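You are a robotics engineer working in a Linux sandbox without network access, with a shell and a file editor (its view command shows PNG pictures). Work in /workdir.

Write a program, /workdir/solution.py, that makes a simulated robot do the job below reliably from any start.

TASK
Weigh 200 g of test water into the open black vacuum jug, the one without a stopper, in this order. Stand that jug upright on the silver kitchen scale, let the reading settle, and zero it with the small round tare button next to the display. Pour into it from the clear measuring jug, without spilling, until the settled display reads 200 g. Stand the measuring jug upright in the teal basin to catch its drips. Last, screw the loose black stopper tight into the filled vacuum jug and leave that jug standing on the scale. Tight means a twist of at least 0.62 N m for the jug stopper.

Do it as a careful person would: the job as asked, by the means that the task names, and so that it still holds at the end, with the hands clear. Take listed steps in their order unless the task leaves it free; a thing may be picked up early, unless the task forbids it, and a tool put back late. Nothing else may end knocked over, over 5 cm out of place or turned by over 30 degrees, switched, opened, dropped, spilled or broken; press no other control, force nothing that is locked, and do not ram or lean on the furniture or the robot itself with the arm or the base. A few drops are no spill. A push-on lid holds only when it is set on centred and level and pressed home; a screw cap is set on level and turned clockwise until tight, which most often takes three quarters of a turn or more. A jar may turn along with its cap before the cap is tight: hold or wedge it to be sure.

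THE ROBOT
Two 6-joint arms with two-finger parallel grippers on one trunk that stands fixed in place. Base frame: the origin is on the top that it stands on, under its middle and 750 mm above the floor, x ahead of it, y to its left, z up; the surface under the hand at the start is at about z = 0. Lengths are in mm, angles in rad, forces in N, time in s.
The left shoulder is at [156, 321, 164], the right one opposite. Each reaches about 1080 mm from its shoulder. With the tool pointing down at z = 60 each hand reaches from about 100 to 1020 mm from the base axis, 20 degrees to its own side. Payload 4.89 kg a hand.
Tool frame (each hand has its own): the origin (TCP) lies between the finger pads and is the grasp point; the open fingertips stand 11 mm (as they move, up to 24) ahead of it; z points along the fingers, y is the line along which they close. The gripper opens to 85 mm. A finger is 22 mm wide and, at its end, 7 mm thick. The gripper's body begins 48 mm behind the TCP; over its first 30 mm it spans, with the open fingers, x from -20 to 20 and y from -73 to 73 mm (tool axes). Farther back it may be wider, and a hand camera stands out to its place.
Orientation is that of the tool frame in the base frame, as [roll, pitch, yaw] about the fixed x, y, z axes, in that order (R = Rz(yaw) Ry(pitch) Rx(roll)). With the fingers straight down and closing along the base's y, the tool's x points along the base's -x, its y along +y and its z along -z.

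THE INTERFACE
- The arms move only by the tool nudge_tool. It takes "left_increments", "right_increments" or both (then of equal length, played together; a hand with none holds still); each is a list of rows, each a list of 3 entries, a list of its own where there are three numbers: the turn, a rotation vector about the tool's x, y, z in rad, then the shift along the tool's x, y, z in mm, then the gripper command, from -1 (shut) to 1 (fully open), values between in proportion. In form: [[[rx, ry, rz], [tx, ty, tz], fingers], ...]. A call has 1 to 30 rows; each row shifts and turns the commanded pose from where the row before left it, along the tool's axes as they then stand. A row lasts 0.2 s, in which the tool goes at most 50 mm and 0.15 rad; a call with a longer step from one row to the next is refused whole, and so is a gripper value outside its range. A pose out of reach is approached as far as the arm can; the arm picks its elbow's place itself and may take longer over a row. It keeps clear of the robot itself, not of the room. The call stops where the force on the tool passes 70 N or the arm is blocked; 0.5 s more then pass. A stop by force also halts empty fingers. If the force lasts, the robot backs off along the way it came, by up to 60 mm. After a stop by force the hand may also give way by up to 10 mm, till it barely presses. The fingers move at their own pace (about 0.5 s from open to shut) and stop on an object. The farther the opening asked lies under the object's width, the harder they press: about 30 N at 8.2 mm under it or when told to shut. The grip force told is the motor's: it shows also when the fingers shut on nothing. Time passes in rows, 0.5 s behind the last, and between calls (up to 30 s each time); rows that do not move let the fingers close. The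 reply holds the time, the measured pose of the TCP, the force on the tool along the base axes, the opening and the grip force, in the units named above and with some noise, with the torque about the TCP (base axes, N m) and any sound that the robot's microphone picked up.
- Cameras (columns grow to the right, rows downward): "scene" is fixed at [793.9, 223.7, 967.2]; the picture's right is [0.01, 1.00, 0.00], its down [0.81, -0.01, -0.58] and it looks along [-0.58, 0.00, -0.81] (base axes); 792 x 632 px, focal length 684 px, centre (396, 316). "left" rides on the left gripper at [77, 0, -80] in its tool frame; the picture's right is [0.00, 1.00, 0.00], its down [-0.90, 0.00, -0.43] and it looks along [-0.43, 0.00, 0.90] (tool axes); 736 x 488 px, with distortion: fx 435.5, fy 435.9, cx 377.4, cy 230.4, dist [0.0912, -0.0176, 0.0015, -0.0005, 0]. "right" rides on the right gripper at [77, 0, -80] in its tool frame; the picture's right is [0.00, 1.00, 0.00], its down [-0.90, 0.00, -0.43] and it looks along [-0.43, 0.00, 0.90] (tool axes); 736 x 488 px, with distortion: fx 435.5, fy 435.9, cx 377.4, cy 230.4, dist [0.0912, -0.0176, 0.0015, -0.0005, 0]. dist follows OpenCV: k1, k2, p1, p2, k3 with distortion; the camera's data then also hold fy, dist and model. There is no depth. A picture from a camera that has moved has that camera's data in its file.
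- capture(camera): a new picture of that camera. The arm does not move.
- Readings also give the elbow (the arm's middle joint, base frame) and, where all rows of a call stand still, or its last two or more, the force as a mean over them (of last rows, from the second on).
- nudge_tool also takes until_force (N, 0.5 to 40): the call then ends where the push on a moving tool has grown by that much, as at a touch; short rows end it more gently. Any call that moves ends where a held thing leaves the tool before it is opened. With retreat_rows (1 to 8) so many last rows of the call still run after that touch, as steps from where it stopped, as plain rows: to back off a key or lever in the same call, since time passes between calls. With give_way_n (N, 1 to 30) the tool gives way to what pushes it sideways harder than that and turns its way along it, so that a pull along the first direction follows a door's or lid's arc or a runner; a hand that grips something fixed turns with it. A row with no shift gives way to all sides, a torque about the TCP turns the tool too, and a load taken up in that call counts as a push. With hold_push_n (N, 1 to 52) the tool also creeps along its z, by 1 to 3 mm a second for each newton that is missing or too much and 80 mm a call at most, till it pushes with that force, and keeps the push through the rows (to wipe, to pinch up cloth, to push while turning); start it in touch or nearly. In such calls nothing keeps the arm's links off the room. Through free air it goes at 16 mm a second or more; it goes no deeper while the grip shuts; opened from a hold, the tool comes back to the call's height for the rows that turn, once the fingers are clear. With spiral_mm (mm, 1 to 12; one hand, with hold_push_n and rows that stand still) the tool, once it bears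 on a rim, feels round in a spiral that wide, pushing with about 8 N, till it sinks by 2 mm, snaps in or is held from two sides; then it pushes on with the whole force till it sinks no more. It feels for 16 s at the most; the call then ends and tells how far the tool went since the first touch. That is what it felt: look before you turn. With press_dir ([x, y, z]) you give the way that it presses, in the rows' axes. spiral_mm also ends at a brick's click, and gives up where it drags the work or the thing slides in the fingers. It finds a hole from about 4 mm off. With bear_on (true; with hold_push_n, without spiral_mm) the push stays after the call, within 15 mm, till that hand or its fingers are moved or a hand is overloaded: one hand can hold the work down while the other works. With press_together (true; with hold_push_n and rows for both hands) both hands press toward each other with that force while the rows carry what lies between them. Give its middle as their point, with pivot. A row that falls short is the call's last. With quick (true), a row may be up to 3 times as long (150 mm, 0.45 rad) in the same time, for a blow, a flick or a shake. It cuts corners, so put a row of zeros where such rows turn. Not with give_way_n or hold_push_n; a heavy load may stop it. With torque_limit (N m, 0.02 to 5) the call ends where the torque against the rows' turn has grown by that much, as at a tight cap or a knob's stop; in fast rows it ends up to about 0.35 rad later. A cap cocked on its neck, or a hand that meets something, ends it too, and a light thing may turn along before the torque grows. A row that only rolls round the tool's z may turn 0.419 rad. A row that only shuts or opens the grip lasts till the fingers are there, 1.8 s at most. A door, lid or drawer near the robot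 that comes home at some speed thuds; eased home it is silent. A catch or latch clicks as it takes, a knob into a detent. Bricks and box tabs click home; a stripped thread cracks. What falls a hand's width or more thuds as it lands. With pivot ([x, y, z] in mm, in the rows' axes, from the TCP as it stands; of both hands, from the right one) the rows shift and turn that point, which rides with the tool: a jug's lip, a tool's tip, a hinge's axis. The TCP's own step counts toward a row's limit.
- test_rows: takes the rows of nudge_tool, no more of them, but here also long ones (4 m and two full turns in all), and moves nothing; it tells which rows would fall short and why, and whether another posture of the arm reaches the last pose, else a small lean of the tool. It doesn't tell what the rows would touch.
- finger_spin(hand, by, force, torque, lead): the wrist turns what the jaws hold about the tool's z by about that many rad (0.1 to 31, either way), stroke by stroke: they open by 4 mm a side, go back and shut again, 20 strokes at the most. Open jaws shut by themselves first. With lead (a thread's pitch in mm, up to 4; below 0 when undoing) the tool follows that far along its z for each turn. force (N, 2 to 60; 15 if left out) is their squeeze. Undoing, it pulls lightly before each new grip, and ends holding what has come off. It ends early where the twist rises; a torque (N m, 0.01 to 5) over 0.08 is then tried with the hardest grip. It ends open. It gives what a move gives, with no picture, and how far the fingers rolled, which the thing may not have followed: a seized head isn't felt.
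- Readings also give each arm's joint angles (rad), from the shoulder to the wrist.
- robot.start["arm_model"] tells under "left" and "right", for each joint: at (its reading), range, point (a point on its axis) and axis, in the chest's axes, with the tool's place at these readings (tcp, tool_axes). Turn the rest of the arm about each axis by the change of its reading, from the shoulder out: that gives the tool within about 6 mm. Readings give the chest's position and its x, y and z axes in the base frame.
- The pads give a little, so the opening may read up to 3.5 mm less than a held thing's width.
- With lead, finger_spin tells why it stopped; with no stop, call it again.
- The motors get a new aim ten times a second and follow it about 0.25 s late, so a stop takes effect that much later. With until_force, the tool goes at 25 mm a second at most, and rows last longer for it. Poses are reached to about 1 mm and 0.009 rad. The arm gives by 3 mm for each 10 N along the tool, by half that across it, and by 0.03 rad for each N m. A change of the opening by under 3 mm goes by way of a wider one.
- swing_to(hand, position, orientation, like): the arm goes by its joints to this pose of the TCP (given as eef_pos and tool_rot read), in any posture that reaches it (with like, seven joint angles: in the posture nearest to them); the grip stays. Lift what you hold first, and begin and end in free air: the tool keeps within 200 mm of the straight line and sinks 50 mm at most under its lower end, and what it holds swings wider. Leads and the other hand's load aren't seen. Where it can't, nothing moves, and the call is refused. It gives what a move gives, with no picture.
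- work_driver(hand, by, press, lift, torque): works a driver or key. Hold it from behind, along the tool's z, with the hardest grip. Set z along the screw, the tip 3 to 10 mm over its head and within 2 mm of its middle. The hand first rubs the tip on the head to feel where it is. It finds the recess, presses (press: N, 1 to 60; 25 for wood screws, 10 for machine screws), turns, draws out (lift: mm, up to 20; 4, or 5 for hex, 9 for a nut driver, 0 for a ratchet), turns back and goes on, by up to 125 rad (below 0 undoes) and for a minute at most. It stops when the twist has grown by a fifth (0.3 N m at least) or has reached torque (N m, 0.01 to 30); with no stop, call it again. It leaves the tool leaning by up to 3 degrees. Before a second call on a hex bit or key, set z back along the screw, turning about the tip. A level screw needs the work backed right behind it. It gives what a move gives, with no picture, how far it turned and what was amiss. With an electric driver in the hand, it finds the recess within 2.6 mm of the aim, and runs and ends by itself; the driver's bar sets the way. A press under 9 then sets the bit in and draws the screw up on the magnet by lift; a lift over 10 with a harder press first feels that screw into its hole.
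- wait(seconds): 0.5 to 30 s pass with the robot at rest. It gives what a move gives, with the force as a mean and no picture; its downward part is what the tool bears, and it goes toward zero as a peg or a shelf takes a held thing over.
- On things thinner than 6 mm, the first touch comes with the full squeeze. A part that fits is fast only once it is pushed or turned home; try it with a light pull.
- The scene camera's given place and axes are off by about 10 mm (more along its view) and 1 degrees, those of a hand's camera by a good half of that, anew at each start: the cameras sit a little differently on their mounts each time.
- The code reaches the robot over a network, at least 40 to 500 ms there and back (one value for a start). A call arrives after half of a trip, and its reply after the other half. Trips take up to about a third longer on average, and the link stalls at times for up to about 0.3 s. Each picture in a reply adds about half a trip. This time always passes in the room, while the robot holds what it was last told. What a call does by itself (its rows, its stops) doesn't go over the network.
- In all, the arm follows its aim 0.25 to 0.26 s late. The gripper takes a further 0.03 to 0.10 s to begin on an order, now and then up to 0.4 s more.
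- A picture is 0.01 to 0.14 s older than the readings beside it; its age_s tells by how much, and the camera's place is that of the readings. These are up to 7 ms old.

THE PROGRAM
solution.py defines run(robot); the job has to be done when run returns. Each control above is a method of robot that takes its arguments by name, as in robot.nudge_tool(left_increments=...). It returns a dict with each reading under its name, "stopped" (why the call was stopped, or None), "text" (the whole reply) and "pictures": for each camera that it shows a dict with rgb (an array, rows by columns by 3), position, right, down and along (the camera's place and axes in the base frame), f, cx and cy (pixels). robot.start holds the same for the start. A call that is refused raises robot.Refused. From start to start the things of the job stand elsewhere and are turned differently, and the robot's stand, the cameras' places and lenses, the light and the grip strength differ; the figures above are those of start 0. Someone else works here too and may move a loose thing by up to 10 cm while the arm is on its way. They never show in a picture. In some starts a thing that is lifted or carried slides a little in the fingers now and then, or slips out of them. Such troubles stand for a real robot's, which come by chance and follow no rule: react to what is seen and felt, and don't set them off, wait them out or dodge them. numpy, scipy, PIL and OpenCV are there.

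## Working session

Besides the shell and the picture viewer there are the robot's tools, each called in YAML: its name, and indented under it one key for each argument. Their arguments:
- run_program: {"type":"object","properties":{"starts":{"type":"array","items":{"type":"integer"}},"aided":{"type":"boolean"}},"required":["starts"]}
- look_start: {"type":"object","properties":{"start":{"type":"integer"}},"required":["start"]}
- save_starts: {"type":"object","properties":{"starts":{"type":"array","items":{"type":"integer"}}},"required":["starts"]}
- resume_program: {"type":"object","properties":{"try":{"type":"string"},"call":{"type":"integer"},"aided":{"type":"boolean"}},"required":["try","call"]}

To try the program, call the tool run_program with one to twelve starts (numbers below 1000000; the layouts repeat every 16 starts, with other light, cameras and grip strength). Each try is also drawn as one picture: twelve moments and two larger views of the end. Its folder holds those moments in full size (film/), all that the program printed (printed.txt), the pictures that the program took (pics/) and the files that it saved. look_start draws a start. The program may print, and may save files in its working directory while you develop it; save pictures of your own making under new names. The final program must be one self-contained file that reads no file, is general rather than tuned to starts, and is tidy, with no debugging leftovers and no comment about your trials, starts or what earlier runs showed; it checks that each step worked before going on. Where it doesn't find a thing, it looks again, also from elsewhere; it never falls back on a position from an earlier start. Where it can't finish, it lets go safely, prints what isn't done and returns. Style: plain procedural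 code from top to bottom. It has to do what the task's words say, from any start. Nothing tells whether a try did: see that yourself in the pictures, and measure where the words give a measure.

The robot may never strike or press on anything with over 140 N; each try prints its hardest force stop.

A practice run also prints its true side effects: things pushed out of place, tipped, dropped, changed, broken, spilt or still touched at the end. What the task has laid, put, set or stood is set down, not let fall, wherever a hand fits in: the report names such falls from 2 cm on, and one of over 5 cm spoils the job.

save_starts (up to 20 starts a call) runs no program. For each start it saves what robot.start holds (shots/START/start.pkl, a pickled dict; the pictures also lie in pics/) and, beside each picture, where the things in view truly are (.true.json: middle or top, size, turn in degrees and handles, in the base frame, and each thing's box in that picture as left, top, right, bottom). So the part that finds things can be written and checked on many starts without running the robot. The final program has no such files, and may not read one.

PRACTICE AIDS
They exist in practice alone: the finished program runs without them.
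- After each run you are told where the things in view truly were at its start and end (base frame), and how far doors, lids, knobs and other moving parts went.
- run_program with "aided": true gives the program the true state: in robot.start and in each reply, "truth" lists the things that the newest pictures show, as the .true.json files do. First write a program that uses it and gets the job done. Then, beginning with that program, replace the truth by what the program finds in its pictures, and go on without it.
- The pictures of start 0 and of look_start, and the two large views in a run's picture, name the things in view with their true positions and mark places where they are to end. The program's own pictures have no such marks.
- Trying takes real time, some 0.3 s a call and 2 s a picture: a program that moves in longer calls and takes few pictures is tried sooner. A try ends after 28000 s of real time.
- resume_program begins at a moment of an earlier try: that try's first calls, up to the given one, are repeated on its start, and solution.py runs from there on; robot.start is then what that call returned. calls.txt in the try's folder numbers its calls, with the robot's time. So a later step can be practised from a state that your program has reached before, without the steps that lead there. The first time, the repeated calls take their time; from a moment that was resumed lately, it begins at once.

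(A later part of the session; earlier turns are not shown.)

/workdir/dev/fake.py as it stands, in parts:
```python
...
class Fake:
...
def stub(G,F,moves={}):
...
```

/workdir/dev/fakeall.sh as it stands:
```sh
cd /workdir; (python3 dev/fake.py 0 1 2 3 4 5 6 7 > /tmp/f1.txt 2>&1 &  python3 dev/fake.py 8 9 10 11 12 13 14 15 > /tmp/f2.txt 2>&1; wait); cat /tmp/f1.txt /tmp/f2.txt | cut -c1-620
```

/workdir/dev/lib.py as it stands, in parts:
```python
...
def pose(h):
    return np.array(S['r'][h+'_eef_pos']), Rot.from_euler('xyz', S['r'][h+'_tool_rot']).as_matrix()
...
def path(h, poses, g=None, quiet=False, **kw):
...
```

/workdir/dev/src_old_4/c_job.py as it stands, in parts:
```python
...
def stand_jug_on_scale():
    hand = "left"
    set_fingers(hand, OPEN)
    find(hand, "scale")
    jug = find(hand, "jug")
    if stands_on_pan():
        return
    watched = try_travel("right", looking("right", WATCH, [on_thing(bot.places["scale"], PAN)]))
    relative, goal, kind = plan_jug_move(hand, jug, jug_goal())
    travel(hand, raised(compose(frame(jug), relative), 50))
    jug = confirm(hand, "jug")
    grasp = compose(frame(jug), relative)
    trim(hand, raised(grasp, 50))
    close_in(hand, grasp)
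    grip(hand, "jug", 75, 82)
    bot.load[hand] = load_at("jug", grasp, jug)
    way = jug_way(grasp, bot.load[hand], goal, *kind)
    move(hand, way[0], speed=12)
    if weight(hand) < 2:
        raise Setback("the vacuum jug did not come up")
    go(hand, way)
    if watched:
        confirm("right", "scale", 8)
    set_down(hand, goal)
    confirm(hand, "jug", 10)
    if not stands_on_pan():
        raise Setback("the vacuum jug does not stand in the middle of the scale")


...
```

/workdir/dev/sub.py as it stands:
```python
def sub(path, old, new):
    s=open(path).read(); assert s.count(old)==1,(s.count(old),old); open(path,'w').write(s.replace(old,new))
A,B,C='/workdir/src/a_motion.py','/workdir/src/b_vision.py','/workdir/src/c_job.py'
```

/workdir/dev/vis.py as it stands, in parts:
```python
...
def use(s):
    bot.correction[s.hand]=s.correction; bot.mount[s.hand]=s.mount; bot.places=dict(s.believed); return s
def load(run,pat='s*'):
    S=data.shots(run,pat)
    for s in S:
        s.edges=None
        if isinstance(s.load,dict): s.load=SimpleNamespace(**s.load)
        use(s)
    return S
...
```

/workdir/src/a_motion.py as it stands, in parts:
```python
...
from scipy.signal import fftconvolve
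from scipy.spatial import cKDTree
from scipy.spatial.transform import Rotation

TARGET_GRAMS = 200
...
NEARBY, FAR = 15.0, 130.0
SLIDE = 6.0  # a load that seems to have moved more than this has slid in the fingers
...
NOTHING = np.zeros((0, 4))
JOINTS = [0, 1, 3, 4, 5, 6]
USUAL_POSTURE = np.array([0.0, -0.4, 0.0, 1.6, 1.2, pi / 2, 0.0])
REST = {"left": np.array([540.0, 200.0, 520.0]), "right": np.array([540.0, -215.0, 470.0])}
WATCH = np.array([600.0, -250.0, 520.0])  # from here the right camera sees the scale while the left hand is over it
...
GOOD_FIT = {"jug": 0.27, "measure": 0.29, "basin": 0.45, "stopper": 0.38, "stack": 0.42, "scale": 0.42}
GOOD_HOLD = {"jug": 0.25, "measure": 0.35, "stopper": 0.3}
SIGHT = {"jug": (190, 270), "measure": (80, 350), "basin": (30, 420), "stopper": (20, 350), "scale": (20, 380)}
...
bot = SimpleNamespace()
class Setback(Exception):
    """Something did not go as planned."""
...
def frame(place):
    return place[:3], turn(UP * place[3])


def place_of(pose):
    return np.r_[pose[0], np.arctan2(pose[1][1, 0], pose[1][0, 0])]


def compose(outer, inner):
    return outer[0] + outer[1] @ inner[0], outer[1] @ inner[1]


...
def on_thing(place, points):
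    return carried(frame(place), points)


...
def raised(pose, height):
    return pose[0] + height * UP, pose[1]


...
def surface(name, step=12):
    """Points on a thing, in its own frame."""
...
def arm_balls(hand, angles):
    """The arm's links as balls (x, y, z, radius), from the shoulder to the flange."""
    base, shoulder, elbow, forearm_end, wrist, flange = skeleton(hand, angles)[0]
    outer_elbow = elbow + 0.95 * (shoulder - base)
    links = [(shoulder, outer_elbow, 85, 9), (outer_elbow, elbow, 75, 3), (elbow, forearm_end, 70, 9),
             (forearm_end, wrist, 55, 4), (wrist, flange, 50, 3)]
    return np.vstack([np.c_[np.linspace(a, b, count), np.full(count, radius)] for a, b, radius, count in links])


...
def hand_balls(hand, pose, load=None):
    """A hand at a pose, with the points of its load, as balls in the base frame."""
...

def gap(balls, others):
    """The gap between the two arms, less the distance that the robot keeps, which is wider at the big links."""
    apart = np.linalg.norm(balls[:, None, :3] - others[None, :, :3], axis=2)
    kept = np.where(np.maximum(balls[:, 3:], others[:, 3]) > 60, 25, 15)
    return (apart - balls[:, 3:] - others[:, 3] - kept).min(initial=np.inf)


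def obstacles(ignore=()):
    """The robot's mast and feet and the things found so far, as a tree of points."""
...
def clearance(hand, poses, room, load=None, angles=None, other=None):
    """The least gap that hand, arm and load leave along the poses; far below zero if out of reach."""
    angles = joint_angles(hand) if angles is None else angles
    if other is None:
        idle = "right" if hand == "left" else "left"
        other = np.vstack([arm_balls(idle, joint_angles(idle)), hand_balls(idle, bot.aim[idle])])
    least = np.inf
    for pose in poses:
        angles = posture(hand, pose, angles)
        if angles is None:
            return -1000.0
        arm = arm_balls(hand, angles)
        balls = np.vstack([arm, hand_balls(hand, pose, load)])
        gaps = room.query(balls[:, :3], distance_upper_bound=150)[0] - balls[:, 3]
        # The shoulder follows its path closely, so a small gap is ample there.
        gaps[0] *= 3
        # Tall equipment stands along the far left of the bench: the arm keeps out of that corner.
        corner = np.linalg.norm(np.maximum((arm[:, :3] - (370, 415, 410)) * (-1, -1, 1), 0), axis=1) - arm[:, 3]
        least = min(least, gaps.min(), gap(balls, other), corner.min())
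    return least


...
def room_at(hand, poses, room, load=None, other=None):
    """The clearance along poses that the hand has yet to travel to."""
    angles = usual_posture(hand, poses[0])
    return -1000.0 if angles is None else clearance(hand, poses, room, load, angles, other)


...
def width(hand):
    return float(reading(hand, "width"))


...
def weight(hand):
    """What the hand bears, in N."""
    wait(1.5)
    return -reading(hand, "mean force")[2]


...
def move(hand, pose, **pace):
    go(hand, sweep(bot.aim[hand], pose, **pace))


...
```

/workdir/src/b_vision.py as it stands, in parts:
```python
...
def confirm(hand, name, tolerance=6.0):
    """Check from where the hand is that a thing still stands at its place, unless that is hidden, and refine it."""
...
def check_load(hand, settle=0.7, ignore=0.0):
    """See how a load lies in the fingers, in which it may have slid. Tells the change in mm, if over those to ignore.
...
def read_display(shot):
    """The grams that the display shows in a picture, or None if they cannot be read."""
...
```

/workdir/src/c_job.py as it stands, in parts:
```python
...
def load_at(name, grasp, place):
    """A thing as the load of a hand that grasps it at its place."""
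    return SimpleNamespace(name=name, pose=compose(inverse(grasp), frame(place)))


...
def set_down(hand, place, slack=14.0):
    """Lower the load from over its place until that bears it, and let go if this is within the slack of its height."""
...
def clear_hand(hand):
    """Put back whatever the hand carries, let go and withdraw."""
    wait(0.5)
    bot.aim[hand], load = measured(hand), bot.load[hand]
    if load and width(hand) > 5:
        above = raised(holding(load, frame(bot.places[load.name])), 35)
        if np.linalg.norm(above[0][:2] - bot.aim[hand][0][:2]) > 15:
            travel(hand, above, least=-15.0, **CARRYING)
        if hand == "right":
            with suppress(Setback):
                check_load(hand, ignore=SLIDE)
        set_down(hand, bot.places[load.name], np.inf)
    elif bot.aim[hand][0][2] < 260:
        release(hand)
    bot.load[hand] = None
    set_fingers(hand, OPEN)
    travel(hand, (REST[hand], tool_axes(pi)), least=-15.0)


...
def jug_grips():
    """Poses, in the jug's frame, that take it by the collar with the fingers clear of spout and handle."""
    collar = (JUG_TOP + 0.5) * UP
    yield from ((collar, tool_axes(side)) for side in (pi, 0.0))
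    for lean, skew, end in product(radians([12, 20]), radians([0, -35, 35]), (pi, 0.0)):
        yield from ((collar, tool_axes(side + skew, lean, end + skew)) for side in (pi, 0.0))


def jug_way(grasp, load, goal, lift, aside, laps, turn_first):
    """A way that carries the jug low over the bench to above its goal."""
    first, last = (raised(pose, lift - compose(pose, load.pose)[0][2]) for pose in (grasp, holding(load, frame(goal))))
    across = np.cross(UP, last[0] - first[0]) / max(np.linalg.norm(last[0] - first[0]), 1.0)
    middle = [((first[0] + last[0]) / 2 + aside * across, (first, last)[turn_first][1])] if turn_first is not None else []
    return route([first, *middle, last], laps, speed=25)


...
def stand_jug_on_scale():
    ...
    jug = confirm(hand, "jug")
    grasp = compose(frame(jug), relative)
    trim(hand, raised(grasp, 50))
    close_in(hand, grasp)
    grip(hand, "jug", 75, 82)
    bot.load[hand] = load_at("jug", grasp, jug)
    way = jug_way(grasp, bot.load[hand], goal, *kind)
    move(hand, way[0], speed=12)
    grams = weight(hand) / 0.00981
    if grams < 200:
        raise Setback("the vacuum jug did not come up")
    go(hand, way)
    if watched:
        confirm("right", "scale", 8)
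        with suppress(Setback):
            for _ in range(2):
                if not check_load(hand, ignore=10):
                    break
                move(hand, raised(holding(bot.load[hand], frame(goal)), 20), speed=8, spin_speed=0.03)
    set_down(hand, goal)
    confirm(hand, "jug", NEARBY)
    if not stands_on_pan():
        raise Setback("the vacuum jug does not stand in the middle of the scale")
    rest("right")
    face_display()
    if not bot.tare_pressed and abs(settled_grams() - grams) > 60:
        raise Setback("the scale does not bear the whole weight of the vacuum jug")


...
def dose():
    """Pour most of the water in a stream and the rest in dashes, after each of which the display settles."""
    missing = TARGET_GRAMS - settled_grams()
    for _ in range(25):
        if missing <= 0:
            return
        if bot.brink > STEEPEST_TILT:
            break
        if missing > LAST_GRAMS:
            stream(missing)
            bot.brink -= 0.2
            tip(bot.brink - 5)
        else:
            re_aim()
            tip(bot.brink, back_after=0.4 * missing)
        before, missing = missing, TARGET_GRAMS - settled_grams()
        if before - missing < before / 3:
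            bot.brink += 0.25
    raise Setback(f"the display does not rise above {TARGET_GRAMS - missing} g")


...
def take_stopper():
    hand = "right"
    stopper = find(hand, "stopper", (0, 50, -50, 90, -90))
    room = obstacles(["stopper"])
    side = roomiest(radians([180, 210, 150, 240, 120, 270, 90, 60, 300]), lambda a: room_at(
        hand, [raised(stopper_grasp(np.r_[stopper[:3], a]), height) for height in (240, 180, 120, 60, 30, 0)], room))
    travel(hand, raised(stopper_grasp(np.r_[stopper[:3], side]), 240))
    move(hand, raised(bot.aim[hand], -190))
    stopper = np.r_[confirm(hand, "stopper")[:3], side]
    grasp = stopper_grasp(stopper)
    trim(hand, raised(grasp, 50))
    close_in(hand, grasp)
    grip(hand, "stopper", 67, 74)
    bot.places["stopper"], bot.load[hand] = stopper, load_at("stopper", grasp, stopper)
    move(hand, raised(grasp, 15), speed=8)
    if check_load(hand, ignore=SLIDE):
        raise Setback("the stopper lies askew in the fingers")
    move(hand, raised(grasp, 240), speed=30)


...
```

```bash
cd /workdir; python3 - <<'EOF'
exec(open('/workdir/dev/vis.py').read())
ims=[]
for n in (230,233,245,279,281,283):
    s=load('020_start39','s%03d*'%n)[0]; ims.append(cv2.resize(s.rgb[20:470,120:620],None,fx=1.2,fy=1.2,interpolation=cv2.INTER_CUBIC))
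cv2.imwrite('/workdir/dev/a.png',np.vstack([np.hstack(ims[:3]),np.hstack(ims[3:6])])[...,::-1])
EOF
grep " grams " runs/017_start31/log.txt | sed -n '12,40p' | cut -c1-70
```

```text
163 308s grams 0 tilt 49.50 real 49.55 ocr [0.98 0.97 0.16]
167 313s grams 0 tilt 52.00 real 52.13 ocr [0.98 0.97 0.16]
171 318s grams 3 tilt 54.50 real 54.65 ocr [0.96 0.97 0.15]
175 322s grams 7 tilt 50.50 real 50.97 ocr [0.97 0.97 0.3 ]
179 326s grams 6 tilt 47.00 real 47.17 ocr [0.98 0.97 0.13]
183 330s grams 3 tilt 49.50 real 49.63 ocr [0.96 0.97 0.15]
187 334s grams 7 tilt 47.00 real 47.23 ocr [0.97 0.97 0.3 ]
191 339s grams 3 tilt 49.50 real 49.24 ocr [0.96 0.97 0.15]
195 344s grams 3 tilt 52.00 real 51.87 ocr [0.96 0.97 0.15]
199 349s grams 3 tilt 48.00 real 48.45 ocr [0.96 0.97 0.15]
203 354s grams 3 tilt 50.50 real 50.57 ocr [0.96 0.97 0.15]
207 359s grams 3 tilt 53.00 real 52.81 ocr [0.96 0.97 0.15]
211 364s grams 10 tilt 55.50 real 55.44 ocr [0.97 0.98 0.16]
215 369s grams 39 tilt 58.00 real 58.02 ocr [0.97 0.98 0.15]
217 370s grams 48 tilt 58.00 real 58.02 ocr [0.97 0.98 0.14]
221 374s grams 54 tilt 54.00 real 54.02 ocr [0.96 0.96 0.16]
225 378s grams 54 tilt 50.00 real 50.19 ocr [0.96 0.97 0.16]
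229 383s grams 54 tilt 52.50 real 52.30 ocr [0.97 0.97 0.17]
233 388s grams 54 tilt 55.00 real 55.00 ocr [0.96 0.97 0.16]
237 392s grams 55 tilt 57.50 real 57.52 ocr [0.96 0.97 0.16]
241 396s grams 57 tilt 53.50 real 53.61 ocr [0.96 0.97 0.17]
245 401s grams 57 tilt 56.00 real 55.91 ocr [0.96 0.97 0.16]
249 405s grams 69 tilt 58.50 real 58.43 ocr [0.97 0.98 0.12]
253 410s grams 106 tilt 61.00 real 60.89 ocr [0.97 0.98 0.12]
255 412s grams 117 tilt 61.00 real 60.89 ocr [0.97 0.98 0.28]
257 413s grams 123 tilt 61.00 real 60.89 ocr [0.97 0.98 0.18]
261 417s grams 156 tilt 63.20 real 63.18 ocr [0.97 0.98 0.12]
263 419s grams 166 tilt 63.20 real 63.30 ocr [0.97 0.98 0.12]
265 420s grams 172 tilt 63.20 real 63.30 ocr [0.97 0.98 0.27]
```

View /workdir/dev/a.png

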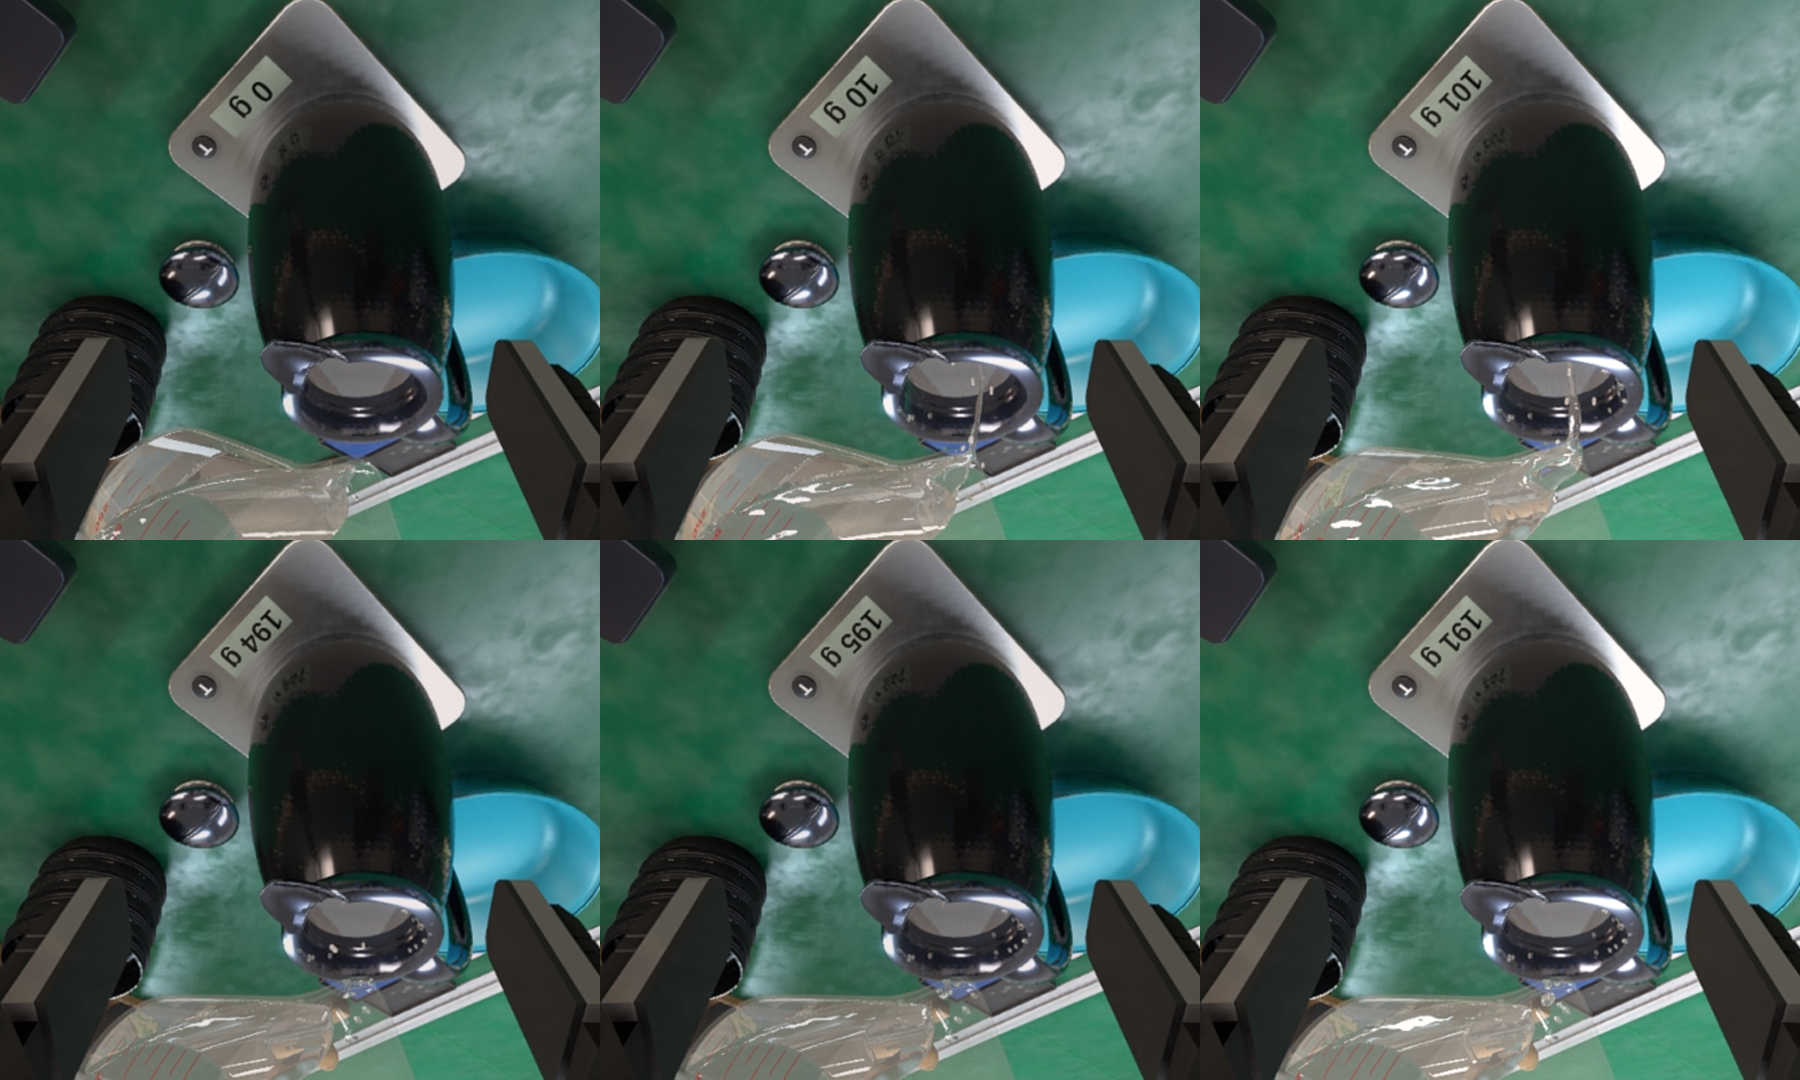

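```bash
cd /workdir; python3 - <<'EOF'
exec(open('/workdir/dev/vis.py').read())
import glob
bot.ocr=[]
for d in sorted(glob.glob('/workdir/runs/01[78]*')+glob.glob('/workdir/runs/020*')):
    run=d.split('/')[-1]; S=load(run,'s*confirm_jug*')+load(run,'s*find_jug*')+load(run,'s*find_stopper*')
    S.sort(key=lambda s:s.file.split('/')[-1]); G=[int(f.split('/')[-1][1:4]) for f in glob.glob(d+'/s*grams*')]
    out=[]
    for s in S:
        n=int(s.file.split('/')[-1][1:4])
        if G and n>max(G):
            use(s); out.append((n,s.file.split('/')[-1][5:-4],read_display(s)))
    print(run,[o for o in out if o[2] is not None])
EOF
```

```text
017_start16 []
017_start17 []
017_start19 []
017_start21 [(382, 'r_find_stopper', 201), (385, 'r_find_stopper', 201)]
017_start24 [(292, 'r_find_jug', 700), (298, 'r_find_stopper', 200)]
017_start28 []
017_start30 []
017_start31 []
018_start32 [(301, 'r_find_jug', 200), (307, 'r_find_stopper', 200), (310, 'r_find_stopper', 200)]
018_start35 [(340, 'r_find_jug', 700), (346, 'r_find_stopper', 200), (425, 'l_confirm_jug', 234)]
018_start44 [(297, 'l_find_jug', 201), (300, 'l_find_jug', 201), (336, 'r_find_jug', 201), (342, 'r_find_stopper', 201), (367, 'r_confirm_jug', 201), (417, 'r_find_jug', 201), (495, 'r_find_jug', 201), (501, 'r_find_stopper', 201), (579, 'r_find_jug', 201), (585, 'r_find_stopper', 201)]
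018_start46 [(450, 'r_find_stopper', 200), (453, 'r_find_stopper', 200), (537, 'l_confirm_jug', 234)]
020_start34 [(422, 'r_find_jug', 200), (430, 'r_find_stopper', 200), (434, 'r_find_stopper', 200), (530, 'l_confirm_jug', 234)]
020_start39 [(382, 'r_find_stopper', 200), (386, 'r_find_stopper', 200)]
020_start43 [(593, 'r_find_stopper', 200), (597, 'r_find_stopper', 200)]
020_start45 [(416, 'r_find_jug', 700), (424, 'r_find_stopper', 200), (428, 'r_find_stopper', 200), (506, 'r_find_jug', 700), (514, 'r_find_stopper', 200), (518, 'r_find_stopper', 200), (596, 'r_find_jug', 700), (604, 'r_find_stopper', 200), (608, 'r_find_stopper', 200)]
```

View /workdir/runs/020_start39/film.png

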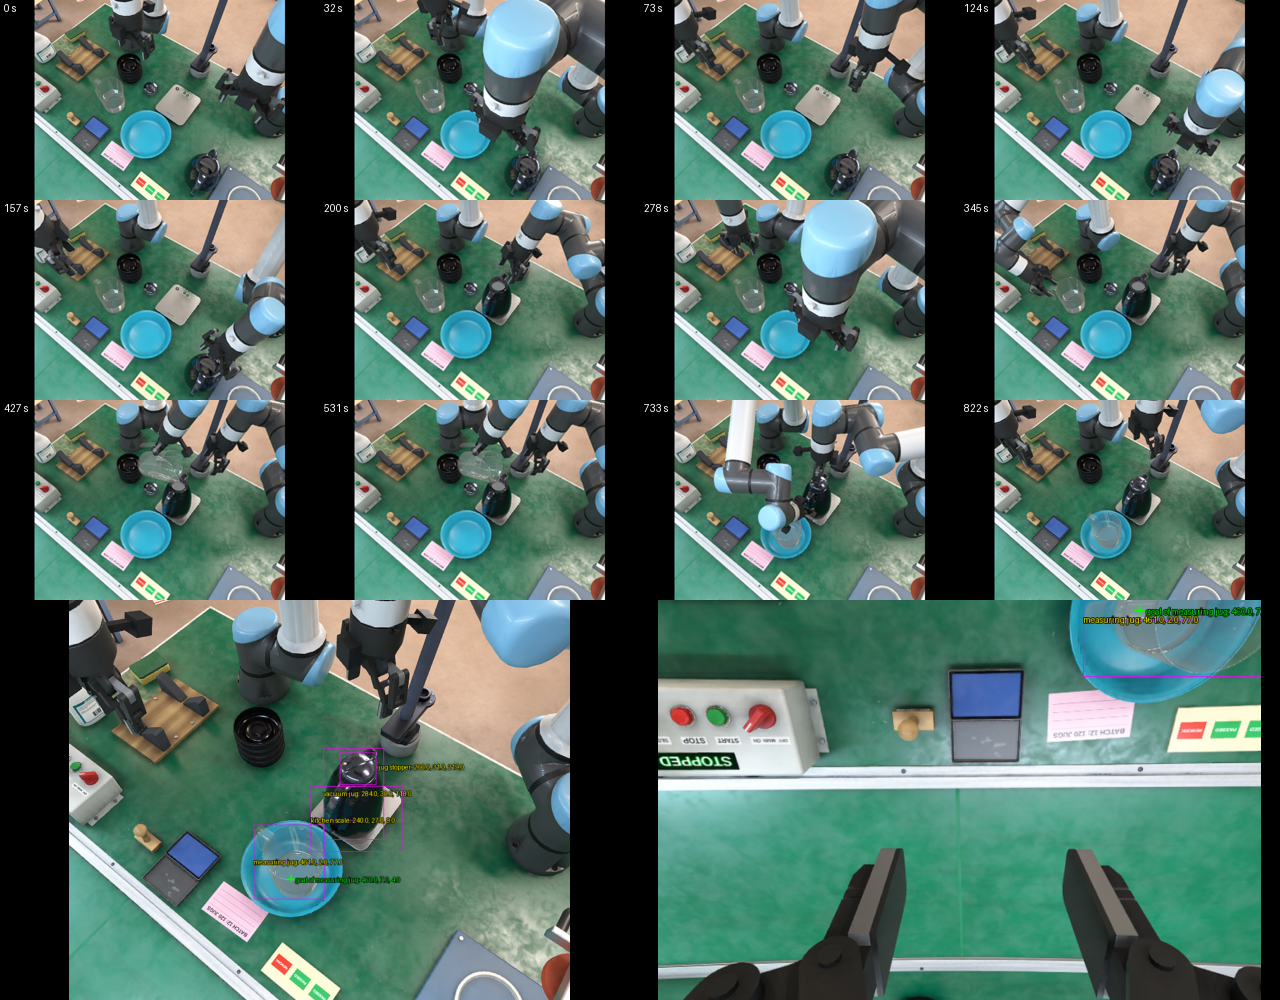

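```bash
cd /workdir; cat > dev/qs.py <<'EOF'
import sys,re,glob,collections,numpy as np
D=collections.defaultdict(list)
for pat in sys.argv[1:]:
  for f in sorted(glob.glob(f'/workdir/runs/{pat}/log.txt')):
    for l in open(f):
        m=re.match(r'\d+ \d+s place (\w+) (\S+) (\d+) (\S+) \[.*\] q ([\d.]+)( err \[(.*)\])?',l)
        if m and m[4]!='30.0':
            e=np.array(m[7].split(),float) if m[7] else np.zeros(4)
            D[m[1],m[2].replace('locate<',''),m[4]].append((float(m[5]),np.hypot(*e[:2]),abs(e[3]),f.split('/')[-2][-7:]))
for k in sorted(D):
    v=D[k]; print(k,len(v),'q',' '.join('%.2f'%x for x in sorted(x[0] for x in v)[:6]),'| maxerr %.1f %.1f'%(max(x[1] for x in v),max(x[2] for x in v)),min(v)[3])
EOF
python3 dev/qs.py '019*' '020*'
```

```text
('basin', 'look_again', '130.0') 5 q 0.72 0.73 0.73 0.75 0.81 | maxerr 1.7 0.0 start38
('basin', 'stand_measure_in_basin', '130.0') 4 q 0.78 0.78 0.78 0.78 | maxerr 1.3 0.0 start34
('basin', 'survey', 'None') 6 q 0.76 0.77 0.81 0.81 0.83 0.83 | maxerr 1.4 0.0 start38
('jug', 'confirm<insert_stopper', '15.0') 7 q 0.38 0.39 0.41 0.41 0.42 0.43 | maxerr 1.6 1.8 start43
('jug', 'confirm<pour', '15.0') 4 q 0.44 0.44 0.45 0.45 | maxerr 3.0 0.8 start39
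('jug', 'confirm<screw_stopper_tight', '15.0') 10 q 0.31 0.31 0.32 0.33 0.33 0.35 | maxerr 3.6 1.9 start34
('jug', 'confirm<stand_jug_on_scale', '15.0') 15 q 0.39 0.40 0.42 0.43 0.44 0.44 | maxerr 2.2 1.5 start39
('jug', 'find<insert_stopper', '130.0') 9 q 0.38 0.39 0.39 0.39 0.40 0.40 | maxerr 1.9 0.9 start43
('jug', 'find<stand_jug_on_scale', '130.0') 8 q 0.41 0.42 0.43 0.43 0.43 0.44 | maxerr 2.6 1.8 start45
('jug', 'look_again', '130.0') 5 q 0.41 0.41 0.41 0.42 0.46 | maxerr 1.7 2.4 start45
('jug', 'survey', 'None') 6 q 0.42 0.42 0.45 0.48 0.50 0.51 | maxerr 2.7 1.9 start34
('measure', 'confirm<stand_measure_in_basin', '15.0') 4 q 0.35 0.35 0.35 0.36 | maxerr 4.8 0.5 start34
('measure', 'confirm<take_measure', '15.0') 8 q 0.46 0.46 0.49 0.51 0.51 0.52 | maxerr 2.1 0.8 start43
('measure', 'confirm<turn_measure', '15.0') 4 q 0.54 0.57 0.57 0.59 | maxerr 0.9 0.6 start43
('measure', 'find<find_measure', '130.0') 4 q 0.52 0.53 0.53 0.53 | maxerr 1.3 0.4 start34
('measure', 'look_again', '130.0') 5 q 0.40 0.40 0.46 0.47 0.53 | maxerr 1.0 0.2 start45
('measure', 'survey', 'None') 6 q 0.46 0.46 0.47 0.47 0.51 0.53 | maxerr 1.6 0.4 start38
('scale', 'confirm<pour', '15.0') 4 q 0.69 0.70 0.70 0.70 | maxerr 2.0 0.4 start34
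('scale', 'confirm<stand_jug_on_scale', '15.0') 7 q 0.61 0.69 0.72 0.72 0.73 0.74 | maxerr 2.4 0.3 start36
('scale', 'confirm<zero_scale', '15.0') 4 q 0.59 0.60 0.63 0.65 | maxerr 1.9 0.8 start43
('scale', 'face_display<pour', '130.0') 4 q 0.69 0.70 0.70 0.71 | maxerr 2.0 0.4 start34
('scale', 'face_display<stand_jug_on_scale', '130.0') 7 q 0.66 0.67 0.67 0.68 0.68 0.68 | maxerr 2.2 0.4 start38
('scale', 'face_display<zero_scale', '130.0') 4 q 0.69 0.70 0.70 0.71 | maxerr 2.0 0.4 start34
('scale', 'find<stand_jug_on_scale', '130.0') 8 q 0.73 0.75 0.76 0.77 0.77 0.77 | maxerr 2.0 0.3 start43
('scale', 'look_again', '130.0') 5 q 0.66 0.66 0.70 0.70 0.71 | maxerr 1.6 0.3 start45
('scale', 'survey', 'None') 6 q 0.70 0.72 0.75 0.75 0.76 0.76 | maxerr 1.7 0.2 start36
('stack', 'look_again', '130.0') 5 q 0.60 0.60 0.60 0.61 0.64 | maxerr 2.7 0.0 start45
('stack', 'survey', 'None') 6 q 0.60 0.60 0.61 0.64 0.64 0.68 | maxerr 2.6 0.0 start45
('stopper', 'confirm<take_stopper', '15.0') 9 q 0.64 0.65 0.67 0.68 0.69 0.69 | maxerr 1.3 0.0 start43
('stopper', 'find<take_stopper', '130.0') 9 q 0.62 0.62 0.63 0.63 0.63 0.64 | maxerr 1.5 0.0 start45
('stopper', 'look_again', '130.0') 5 q 0.36 0.36 0.43 0.49 0.49 | maxerr 1.7 0.0 start45
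('stopper', 'look_again', 'None') 2 q 0.36 0.36 | maxerr 1.9 0.0 start45
('stopper', 'survey', 'None') 6 q 0.50 0.51 0.51 0.53 0.53 0.53 | maxerr 1.5 0.0 start45
```

```bash
cd /workdir; cat > /tmp/e3.py <<'EOF'
exec(open('/workdir/dev/sub.py').read())
sub(A,'''def gap(balls, others):
    """The gap between the two arms, less the distance that the robot keeps, which is wider at the big links."""
    apart = np.linalg.norm(balls[:, None, :3] - others[None, :, :3], axis=2)
    kept = np.where(np.maximum(balls[:, 3:], others[:, 3]) > 60, 25, 15)
    return (apart - balls[:, 3:] - others[:, 3] - kept).min(initial=np.inf)
''','''def gaps_between(balls, others):
    return cdist(balls[:, :3], others[:, :3]) - balls[:, 3:] - others[:, 3]
''')
sub(A,'''from scipy.spatial import cKDTree
''','''from scipy.spatial import cKDTree
from scipy.spatial.distance import cdist
''')
sub(A,'''        arm = arm_balls(hand, angles)
        balls = np.vstack([arm, hand_balls(hand, pose, load)])
        gaps = room.query(balls[:, :3], distance_upper_bound=150)[0] - balls[:, 3]
        # The shoulder follows its path closely, so a small gap is ample there.
        gaps[0] *= 3
''','''        arm, grasping = arm_balls(hand, angles), hand_balls(hand, pose, load)
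        balls = np.vstack([arm, grasping])
        gaps = room.query(balls[:, :3], distance_upper_bound=150)[0] - balls[:, 3]
        gaps[:UPPER_ARM] = np.minimum(gaps[:UPPER_ARM], gaps_between(arm[:UPPER_ARM], grasping).min(axis=1))
        # The shoulder follows its path closely, so a small gap is ample there.
        gaps[0] *= 3
        # The robot keeps a distance between its arms, and a wider one at their big links.
        apart = gaps_between(balls, other) - np.where(np.maximum(balls[:, 3:], other[:, 3]) > 60, 25, 15)
''')
sub(A,'gap(balls, other), corner.min())','apart.min(initial=np.inf), corner.min())')
sub(A,'(shoulder, outer_elbow, 85, 9)','(shoulder, outer_elbow, 85, UPPER_ARM)')
sub(A,'''JOINTS = [0, 1, 3, 4, 5, 6]
''','''JOINTS = [0, 1, 3, 4, 5, 6]
UPPER_ARM = 9  # so many balls stand for it
''')
sub(A,'GOOD_HOLD = {"jug": 0.25, "measure": 0.35, "stopper": 0.3}','GOOD_HOLD = {"jug": 0.25, "measure": 0.35}')
sub(C,'''    grams = weight(hand) / 0.00981
    if grams < 200:
        raise''','''    if weight(hand) < 2:
        raise''')
sub(C,'''    set_down(hand, goal)
    confirm(hand, "jug", NEARBY)''','''    grams = weight(hand) / 0.00981
    set_down(hand, goal)
    confirm(hand, "jug", NEARBY)''')
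sub(C,'''        if hand == "right":
            with suppress(Setback):''','''        if load.name == "measure":
            with suppress(Setback):''')
sub(C,'''    move(hand, raised(grasp, 15), speed=8)
    if check_load(hand, ignore=SLIDE):
        raise Setback("the stopper lies askew in the fingers")
    move(hand, raised(grasp, 240), speed=30)
''','''    move(hand, raised(grasp, 240), speed=20)
    if width(hand) < 60:
        raise Setback("the stopper did not come up")
''')
sub(C,'''    for _ in range(25):
        if missing <= 0:''','''    for _ in range(45):
        if missing <= 0:''')
EOF
python3 /tmp/e3.py; bash dev/fakeall.sh | cut -c1-330
```

```text
== 0 7s zero_scale 41 21 | The display reads 204 g. | The job is done. | 259 458s end TIGHT {}
== 1 10s tt<find 12 -59 | tt<find 12 -92 | zero_scale 57 18 | The display reads 204 g. | rest<insert_stopper 5 23 | tt<find 14 -9 | tt<find 14 -17 | tt<find 14 11 | The job is done. | 263 453s end TIGHT {('stand_jug_on_scale', 'l', 'jug'): (9, 0)}
== 2 8s zero_scale 60 14 | The display reads 204 g. | The job is done. | 275 484s end TIGHT {('zero_scale', 'l', 'jug'): (10, 20), ('pour', 'r', 'stack'): (10, 0)}
== 3 9s tt<stand_jug_on_scale 8 12 | travel<rest<stand_jug_on_scale 8 11 | zero_scale 60 7 | The display reads 204 g. | The job is done. | 286 508s end TIGHT {('survey', 'l', 'jug'): (12, 0), ('stand_jug_on_scale', 'r', 'stack'): (6, 0), ('zero_scale', 'l', 'jug'): (7, 20), ('pour', 'r', 'stack'): (9, 0)}
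== 4 8s travel<stand_jug_on_scale 14 12 | zero_scale 41 16 | The display reads 204 g. | rest<insert_stopper 5 21 | The job is done. | 266 468s end TIGHT {('survey', 'l', 'jug'): (6, 0), ('zero_scale', 'l', 'jug'): (11, 20)}
== 5 8s tt<find 12 -38 | tt<find 12 -76 | zero_scale 59 18 | The display reads 204 g. | The job is done. | 263 483s end TIGHT {('stand_jug_on_scale', 'l', 'jug'): (9, 0)}
== 6 8s plan_jug_move<stand_jug_on_scale 25 10 | zero_scale 60 14 | The display reads 204 g. | The job is done. | 261 472s end TIGHT {}
== 7 9s plan_jug_move<stand_jug_on_scale 61 20 | zero_scale 60 14 | The display reads 204 g. | The job is done. | 275 486s end TIGHT {('zero_scale', 'l', 'jug'): (11, 20)}
== 8 8s SWING [ 63. 796. 569.] | SWING [-83. 545. 662.] | SWING [ -9. 270. 683.] | SWING [243. 126. 633.] | SWING [540. 200. 520.] | zero_scale 60 10 | The display reads 204 g. | The job is done. | 291 505s end TIGHT {('zero_scale', 'l', 'jug'): (4, 20)}
== 9 7s zero_scale 41 21 | The display reads 204 g. | The job is done. | 261 468s end TIGHT {}
== 10 6s zero_scale 44 18 | The display reads 204 g. | The job is done. | 256 456s end TIGHT {}
== 11 9s tt<find 12 -13 | tt<find 12 -81 | travel<rest<stand_jug_on_scale 8 15 | zero_scale 60 7 | The display reads 204 g. | The job is done. | 284 507s end TIGHT {('stand_jug_on_scale', 'r', 'stack'): (7, 0), ('zero_scale', 'l', 'jug'): (7, 20), ('pour', 'r', 'stack'): (9, 0)}
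== 12 28s plan_jug_move<stand_jug_on_scale 528 6 | travel<stand_jug_on_scale 14 9 | zero_scale 57 18 | The display reads 204 g. | rest<insert_stopper 5 28 | tt<find 14 -3 | tt<find 14 -12 | tt<find 14 14 | The job is done. | 271 475s end TIGHT {('stand_jug_on_scale', 'l', 'mast'): (8, 8)}
== 13 9s tt<find 12 13 | zero_scale 60 12 | travel<pour 14 15 | The display reads 204 g. | The job is done. | 295 514s end TIGHT {('survey', 'r', 'stack'): (11, 0), ('zero_scale', 'l', 'jug'): (4, 20), ('pour', 'r', 'stack'): (8, 0)}
== 14 8s tt<find 12 1 | zero_scale 60 12 | rest<zero_scale 5 12 | travel<zero_scale 14 12 | travel<face_display<zero_scale 14 14 | The display reads 204 g. | The job is done. | 276 493s end TIGHT {('zero_scale', 'l', 'jug'): (4, 20), ('pour', 'r', 'stack'): (9, 0)}
== 15 29s plan_jug_move<stand_jug_on_scale 528 5 | travel<stand_jug_on_scale 14 9 | zero_scale 60 14 | The display reads 204 g. | rest<insert_stopper 5 17 | tt<find 14 2 | tt<find 14 -11 | tt<find 10 1 | tt<find 14 3 | tt<find 14 9 | travel<take_stopper<insert_stopper 14 13 | The job is done. | 273 486s end TIGHT {('stand_jug_on
```

```bash
cd /workdir; cat > dev/t_own.py <<'EOF'
import sys; sys.path.insert(0,'/workdir/dev')
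import fake, numpy as np, builtins
old=sys.argv[1]=='old'
if old:
    real=builtins.open
    def op(f,*a,**k):
        if isinstance(f,str) and f.startswith('/workdir/src/'): f=f.replace('/src/','/dev/src_old_4/')
        return real(f,*a,**k)
    builtins.open=op
for k in map(int,sys.argv[2:]):
    G,out=fake.load(k); F=fake.Fake(G,k); fake.stub(G,F); G['STEPS'][2:]=[]; bot=G['bot']; M=[]
    def audit(h,q,st):
        if bot.load[h]:
            B=G['arm_balls'](h,q)[:12]; P=G['carried'](G['compose'](F.pose[h],bot.load[h].pose),G['surface']('jug',10))
            d=np.linalg.norm(B[:,None,:3]-P[None],axis=2).min(1)-B[:,3]; M.append((round(d.min()),int(d.argmin()),np.round(F.pose[h][0]).tolist()))
    F.audit=audit
    op_=G['plan_jug_move']; R=[]
    def pj(*a):
        R.append(op_(*a)); return R[-1]
    G['plan_jug_move']=pj
    G['run'](F); sys.stdout=out; print(k,min(M),'first',M[0][0],'last',M[-1][0],R[0][2],'lean %.0f'%np.degrees(np.arccos(-R[0][0][1][2,2])),'end %.0f'%np.degrees(R[0][1][3]),flush=True)
EOF
(python3 dev/t_own.py old $(seq 0 15) > /tmp/o1.txt 2>&1 & python3 dev/t_own.py new $(seq 0 15) > /tmp/o2.txt 2>&1; wait); cat /tmp/o1.txt; echo; cat /tmp/o2.txt
```

```text
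0 (71, 0, [316.0, 360.0, 230.0]) first 78 last 153 (np.float64(30.0), 0, 0, None) lean 12 end 0
1 (36, 0, [241.0, 358.0, 231.0]) first 42 last 95 (np.float64(30.0), 0, 0, None) lean 12 end 0
2 (52, 0, [257.0, 290.0, 231.0]) first 55 last 281 (np.float64(30.0), 0, 0, None) lean 0 end 0
3 (19, 0, [240.0, 312.0, 230.0]) first 23 last 225 (np.float64(30.0), 0, 0, None) lean 0 end 0
4 (-1, 0, [263.0, 317.0, 230.0]) first 78 last 58 (np.float64(30.0), 0, 0, None) lean 12 end 0
5 (12, 0, [262.0, 337.0, 228.0]) first 14 last 226 (np.float64(30.0), 0, 0, None) lean 12 end 0
6 (133, 0, [389.0, 324.0, 228.0]) first 136 last 215 (np.float64(30.0), 0, 0, None) lean 0 end 0
7 (158, 0, [315.0, 196.0, 230.0]) first 241 last 280 (np.float64(30.0), -60, 0, 0) lean 20 end 0
8 (40, 0, [276.0, 351.0, 230.0]) first 44 last 235 (np.float64(30.0), 0, 0, None) lean 0 end 0
9 (119, 0, [346.0, 358.0, 230.0]) first 124 last 189 (np.float64(30.0), 0, 0, None) lean 20 end 0
10 (41, 0, [286.0, 388.0, 230.0]) first 47 last 180 (np.float64(30.0), 0, 0, None) lean 0 end 0
11 (-1, 0, [228.0, 321.0, 230.0]) first 3 last 225 (np.float64(30.0), 0, 0, None) lean 0 end 0
12 (-19, 0, [205.0, 341.0, 230.0]) first 80 last 54 (np.float64(30.0), -60, 0, 1) lean 20 end 0
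13 (60, 0, [252.0, 220.0, 228.0]) first 62 last 280 (np.float64(30.0), 0, 0, None) lean 0 end 0
14 (211, 0, [357.0, 183.0, 228.0]) first 215 last 336 (np.float64(30.0), 0, 0, None) lean 0 end 0
15 (-21, 0, [210.0, 281.0, 231.0]) first 72 last 16 (np.float64(30.0), 0, 0, 1) lean 20 end 0

0 (70, 0, [316.0, 360.0, 240.0]) first 78 last 153 (np.float64(40.0), 0, 0, None) lean 12 end 0
1 (34, 0, [243.0, 367.0, 241.0]) first 42 last 95 (np.float64(40.0), 0, 0, None) lean 12 end 0
2 (50, 0, [257.0, 290.0, 238.0]) first 55 last 281 (np.float64(40.0), 0, 0, None) lean 0 end 0
3 (17, 0, [240.0, 312.0, 240.0]) first 23 last 225 (np.float64(40.0), 0, 0, None) lean 0 end 0
4 (20, 0, [274.0, 339.0, 240.0]) first 61 last 87 (np.float64(40.0), 0, 0, None) lean 12 end 0
5 (12, 0, [262.0, 337.0, 230.0]) first 14 last 226 (np.float64(40.0), 0, 0, None) lean 12 end 0
6 (133, 0, [389.0, 324.0, 230.0]) first 136 last 215 (np.float64(40.0), 0, 0, 1) lean 0 end 0
7 (157, 0, [315.0, 196.0, 240.0]) first 241 last 280 (np.float64(40.0), -60, 0, 0) lean 20 end 0
8 (38, 0, [277.0, 356.0, 238.0]) first 44 last 235 (np.float64(40.0), 0, 0, None) lean 0 end 0
9 (118, 0, [346.0, 358.0, 240.0]) first 124 last 189 (np.float64(40.0), 0, 0, None) lean 20 end 0
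10 (39, 0, [286.0, 388.0, 240.0]) first 47 last 180 (np.float64(40.0), 0, 0, None) lean 0 end 0
11 (36, 0, [228.0, 321.0, 238.0]) first 42 last 212 (np.float64(40.0), 0, 0, None) lean 12 end 0
12 (18, 0, [233.0, 247.0, 275.0]) first 107 last 46 (75, 60, 0, 0) lean 12 end 0
13 (60, 0, [252.0, 220.0, 230.0]) first 62 last 280 (np.float64(40.0), 0, 0, None) lean 0 end 0
14 (210, 0, [357.0, 183.0, 238.0]) first 214 last 336 (np.float64(40.0), 0, 0, None) lean 0 end 0
15 (2, 0, [222.0, 254.0, 276.0]) first 91 last 32 (75, 60, 0, 0) lean 12 end 0
```

```bash
cd /workdir; cat > dev/t_way.py <<'EOF'
import sys; sys.path.insert(0,'/workdir/dev')
import fake, numpy as np
from itertools import product
for k in map(int,sys.argv[1:]):
    G,out=fake.load(k); F=fake.Fake(G,k); fake.stub(G,F); G['STEPS'][2:]=[]; globals().update({n:v for n,v in G.items() if n not in('__name__','k','F','G','out','sys','np')})
    def pj(hand,jug,goal):
        sys.stdout=out; print('layout',k,'jug',jug,'goal',goal,'basin',bot.places['basin'])
        room, carry_room = obstacles(["jug"]), obstacles(["jug", "scale"])
        points = on_thing(jug, surface("jug")); body = cKDTree(points[points[:, 2] < jug[2] + 180])
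        for rel in jug_grips():
            r=[room_at(hand,[raised(compose(frame(p), rel), h) for h in (50, 25, 0)],room) for p in (jug,goal)]
            b=room_at(hand,[raised(compose(frame(jug), rel), h) for h in (50, 25, 0)],body)+8
            if min(*r,b)<0: continue
            grasp=compose(frame(jug),rel); load=load_at('jug',grasp,jug); res=[]
            for lift,laps,(aside,tf) in product((40,),(0,1),[(0, None), *product((0, 60, -60, 110), (0, 1))]):
                way=jug_way(grasp,load,goal,lift,aside,laps,tf)[::2]
                res.append('%.0f'%max(-99,room_at(hand,way,carry_room,load)))
            print(np.round(rel[1][:,2],2),'%4.0f'%np.degrees(place_of(rel)[3]),np.round(r),round(b),' '.join(res))
        raise SystemExit
    G['plan_jug_move']=pj
    try: G['run'](F)
    except SystemExit: pass
EOF
python3 dev/t_way.py 12 15
```

```text
layout 12 jug [340.78 518.08   0.     2.65] goal [189. 203.  18.   0.] basin [386. 180.   0.   0.]
[-0.21  0.   -0.98]  180 [  5. 112.] 13 -26 -96 5 3 -26 -99 -86 -6 -50 -99 -99 -99 -99 -99 -99 -99 -99 -99
[-0.21  0.   -0.98]    0 [  5. 119.] 13 -26 -96 -99 3 -99 -99 -99 -6 -99 -99 -99 -99 -99 -99 -99 -99 -99 -99
[-0.17 -0.12 -0.98] -145 [ 9. 87.] 17 -74 -82 -5 -99 -12 -99 -99 -99 -35 -99 -99 -99 -99 -99 -99 -99 -99 -99
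[-0.17 -0.12 -0.98]   35 [ 9. 87.] 17 -74 -81 -99 3 -12 -99 -99 -3 -35 -99 -99 -99 -99 -99 -99 -99 -99 -99
[-0.34  0.   -0.94]  180 [ 22. 102.] 24 -69 -99 -2 -31 -40 -99 -58 -11 -50 -99 -99 -99 -99 -99 -99 -99 -99 -99
[-0.34  0.   -0.94]    0 [ 22. 102.] 24 -69 -99 -99 -31 -99 -99 -99 -11 -99 -99 -99 -99 -99 -99 -99 -99 -99 -99
[-0.28  0.2  -0.94]  145 [  1. 112.] 9 1 -99 -20 2 -50 -99 1 -15 -50 -99 -99 -99 -99 -99 -99 -99 -99 -99
layout 15 jug [334.24 514.74   0.     1.85] goal [168. 203.  18.   0.] basin [383. 220.   0.   0.]
[-0.17 -0.12 -0.98] -145 [ 9. 74.] 17 -99 -99 -38 3 -4 -99 -99 2 -29 -99 -99 -99 -99 -99 -99 -99 -99 -99
[-0.17 -0.12 -0.98]   35 [ 9. 74.] 17 -99 -99 -99 3 -4 -99 -99 2 -29 -99 -99 -99 -99 -99 -99 -99 -99 -99
[ 0.28 -0.2  -0.94]  145 [ 2. 54.] 10 -77 3 -99 2 -21 4 -99 -2 2 -99 -99 -99 -99 -99 -99 -99 -99 -99
[-0.28 -0.2  -0.94] -145 [24. 56.] 23 -99 -99 -66 -54 -14 -99 -99 -9 -40 -99 -99 -99 -99 -99 -99 -99 -99 -99
[-0.28 -0.2  -0.94]   35 [24. 56.] 23 -99 -99 -99 -54 -14 -99 -99 -9 -40 -99 -99 -99 -99 -99 -99 -99 -99 -99
```

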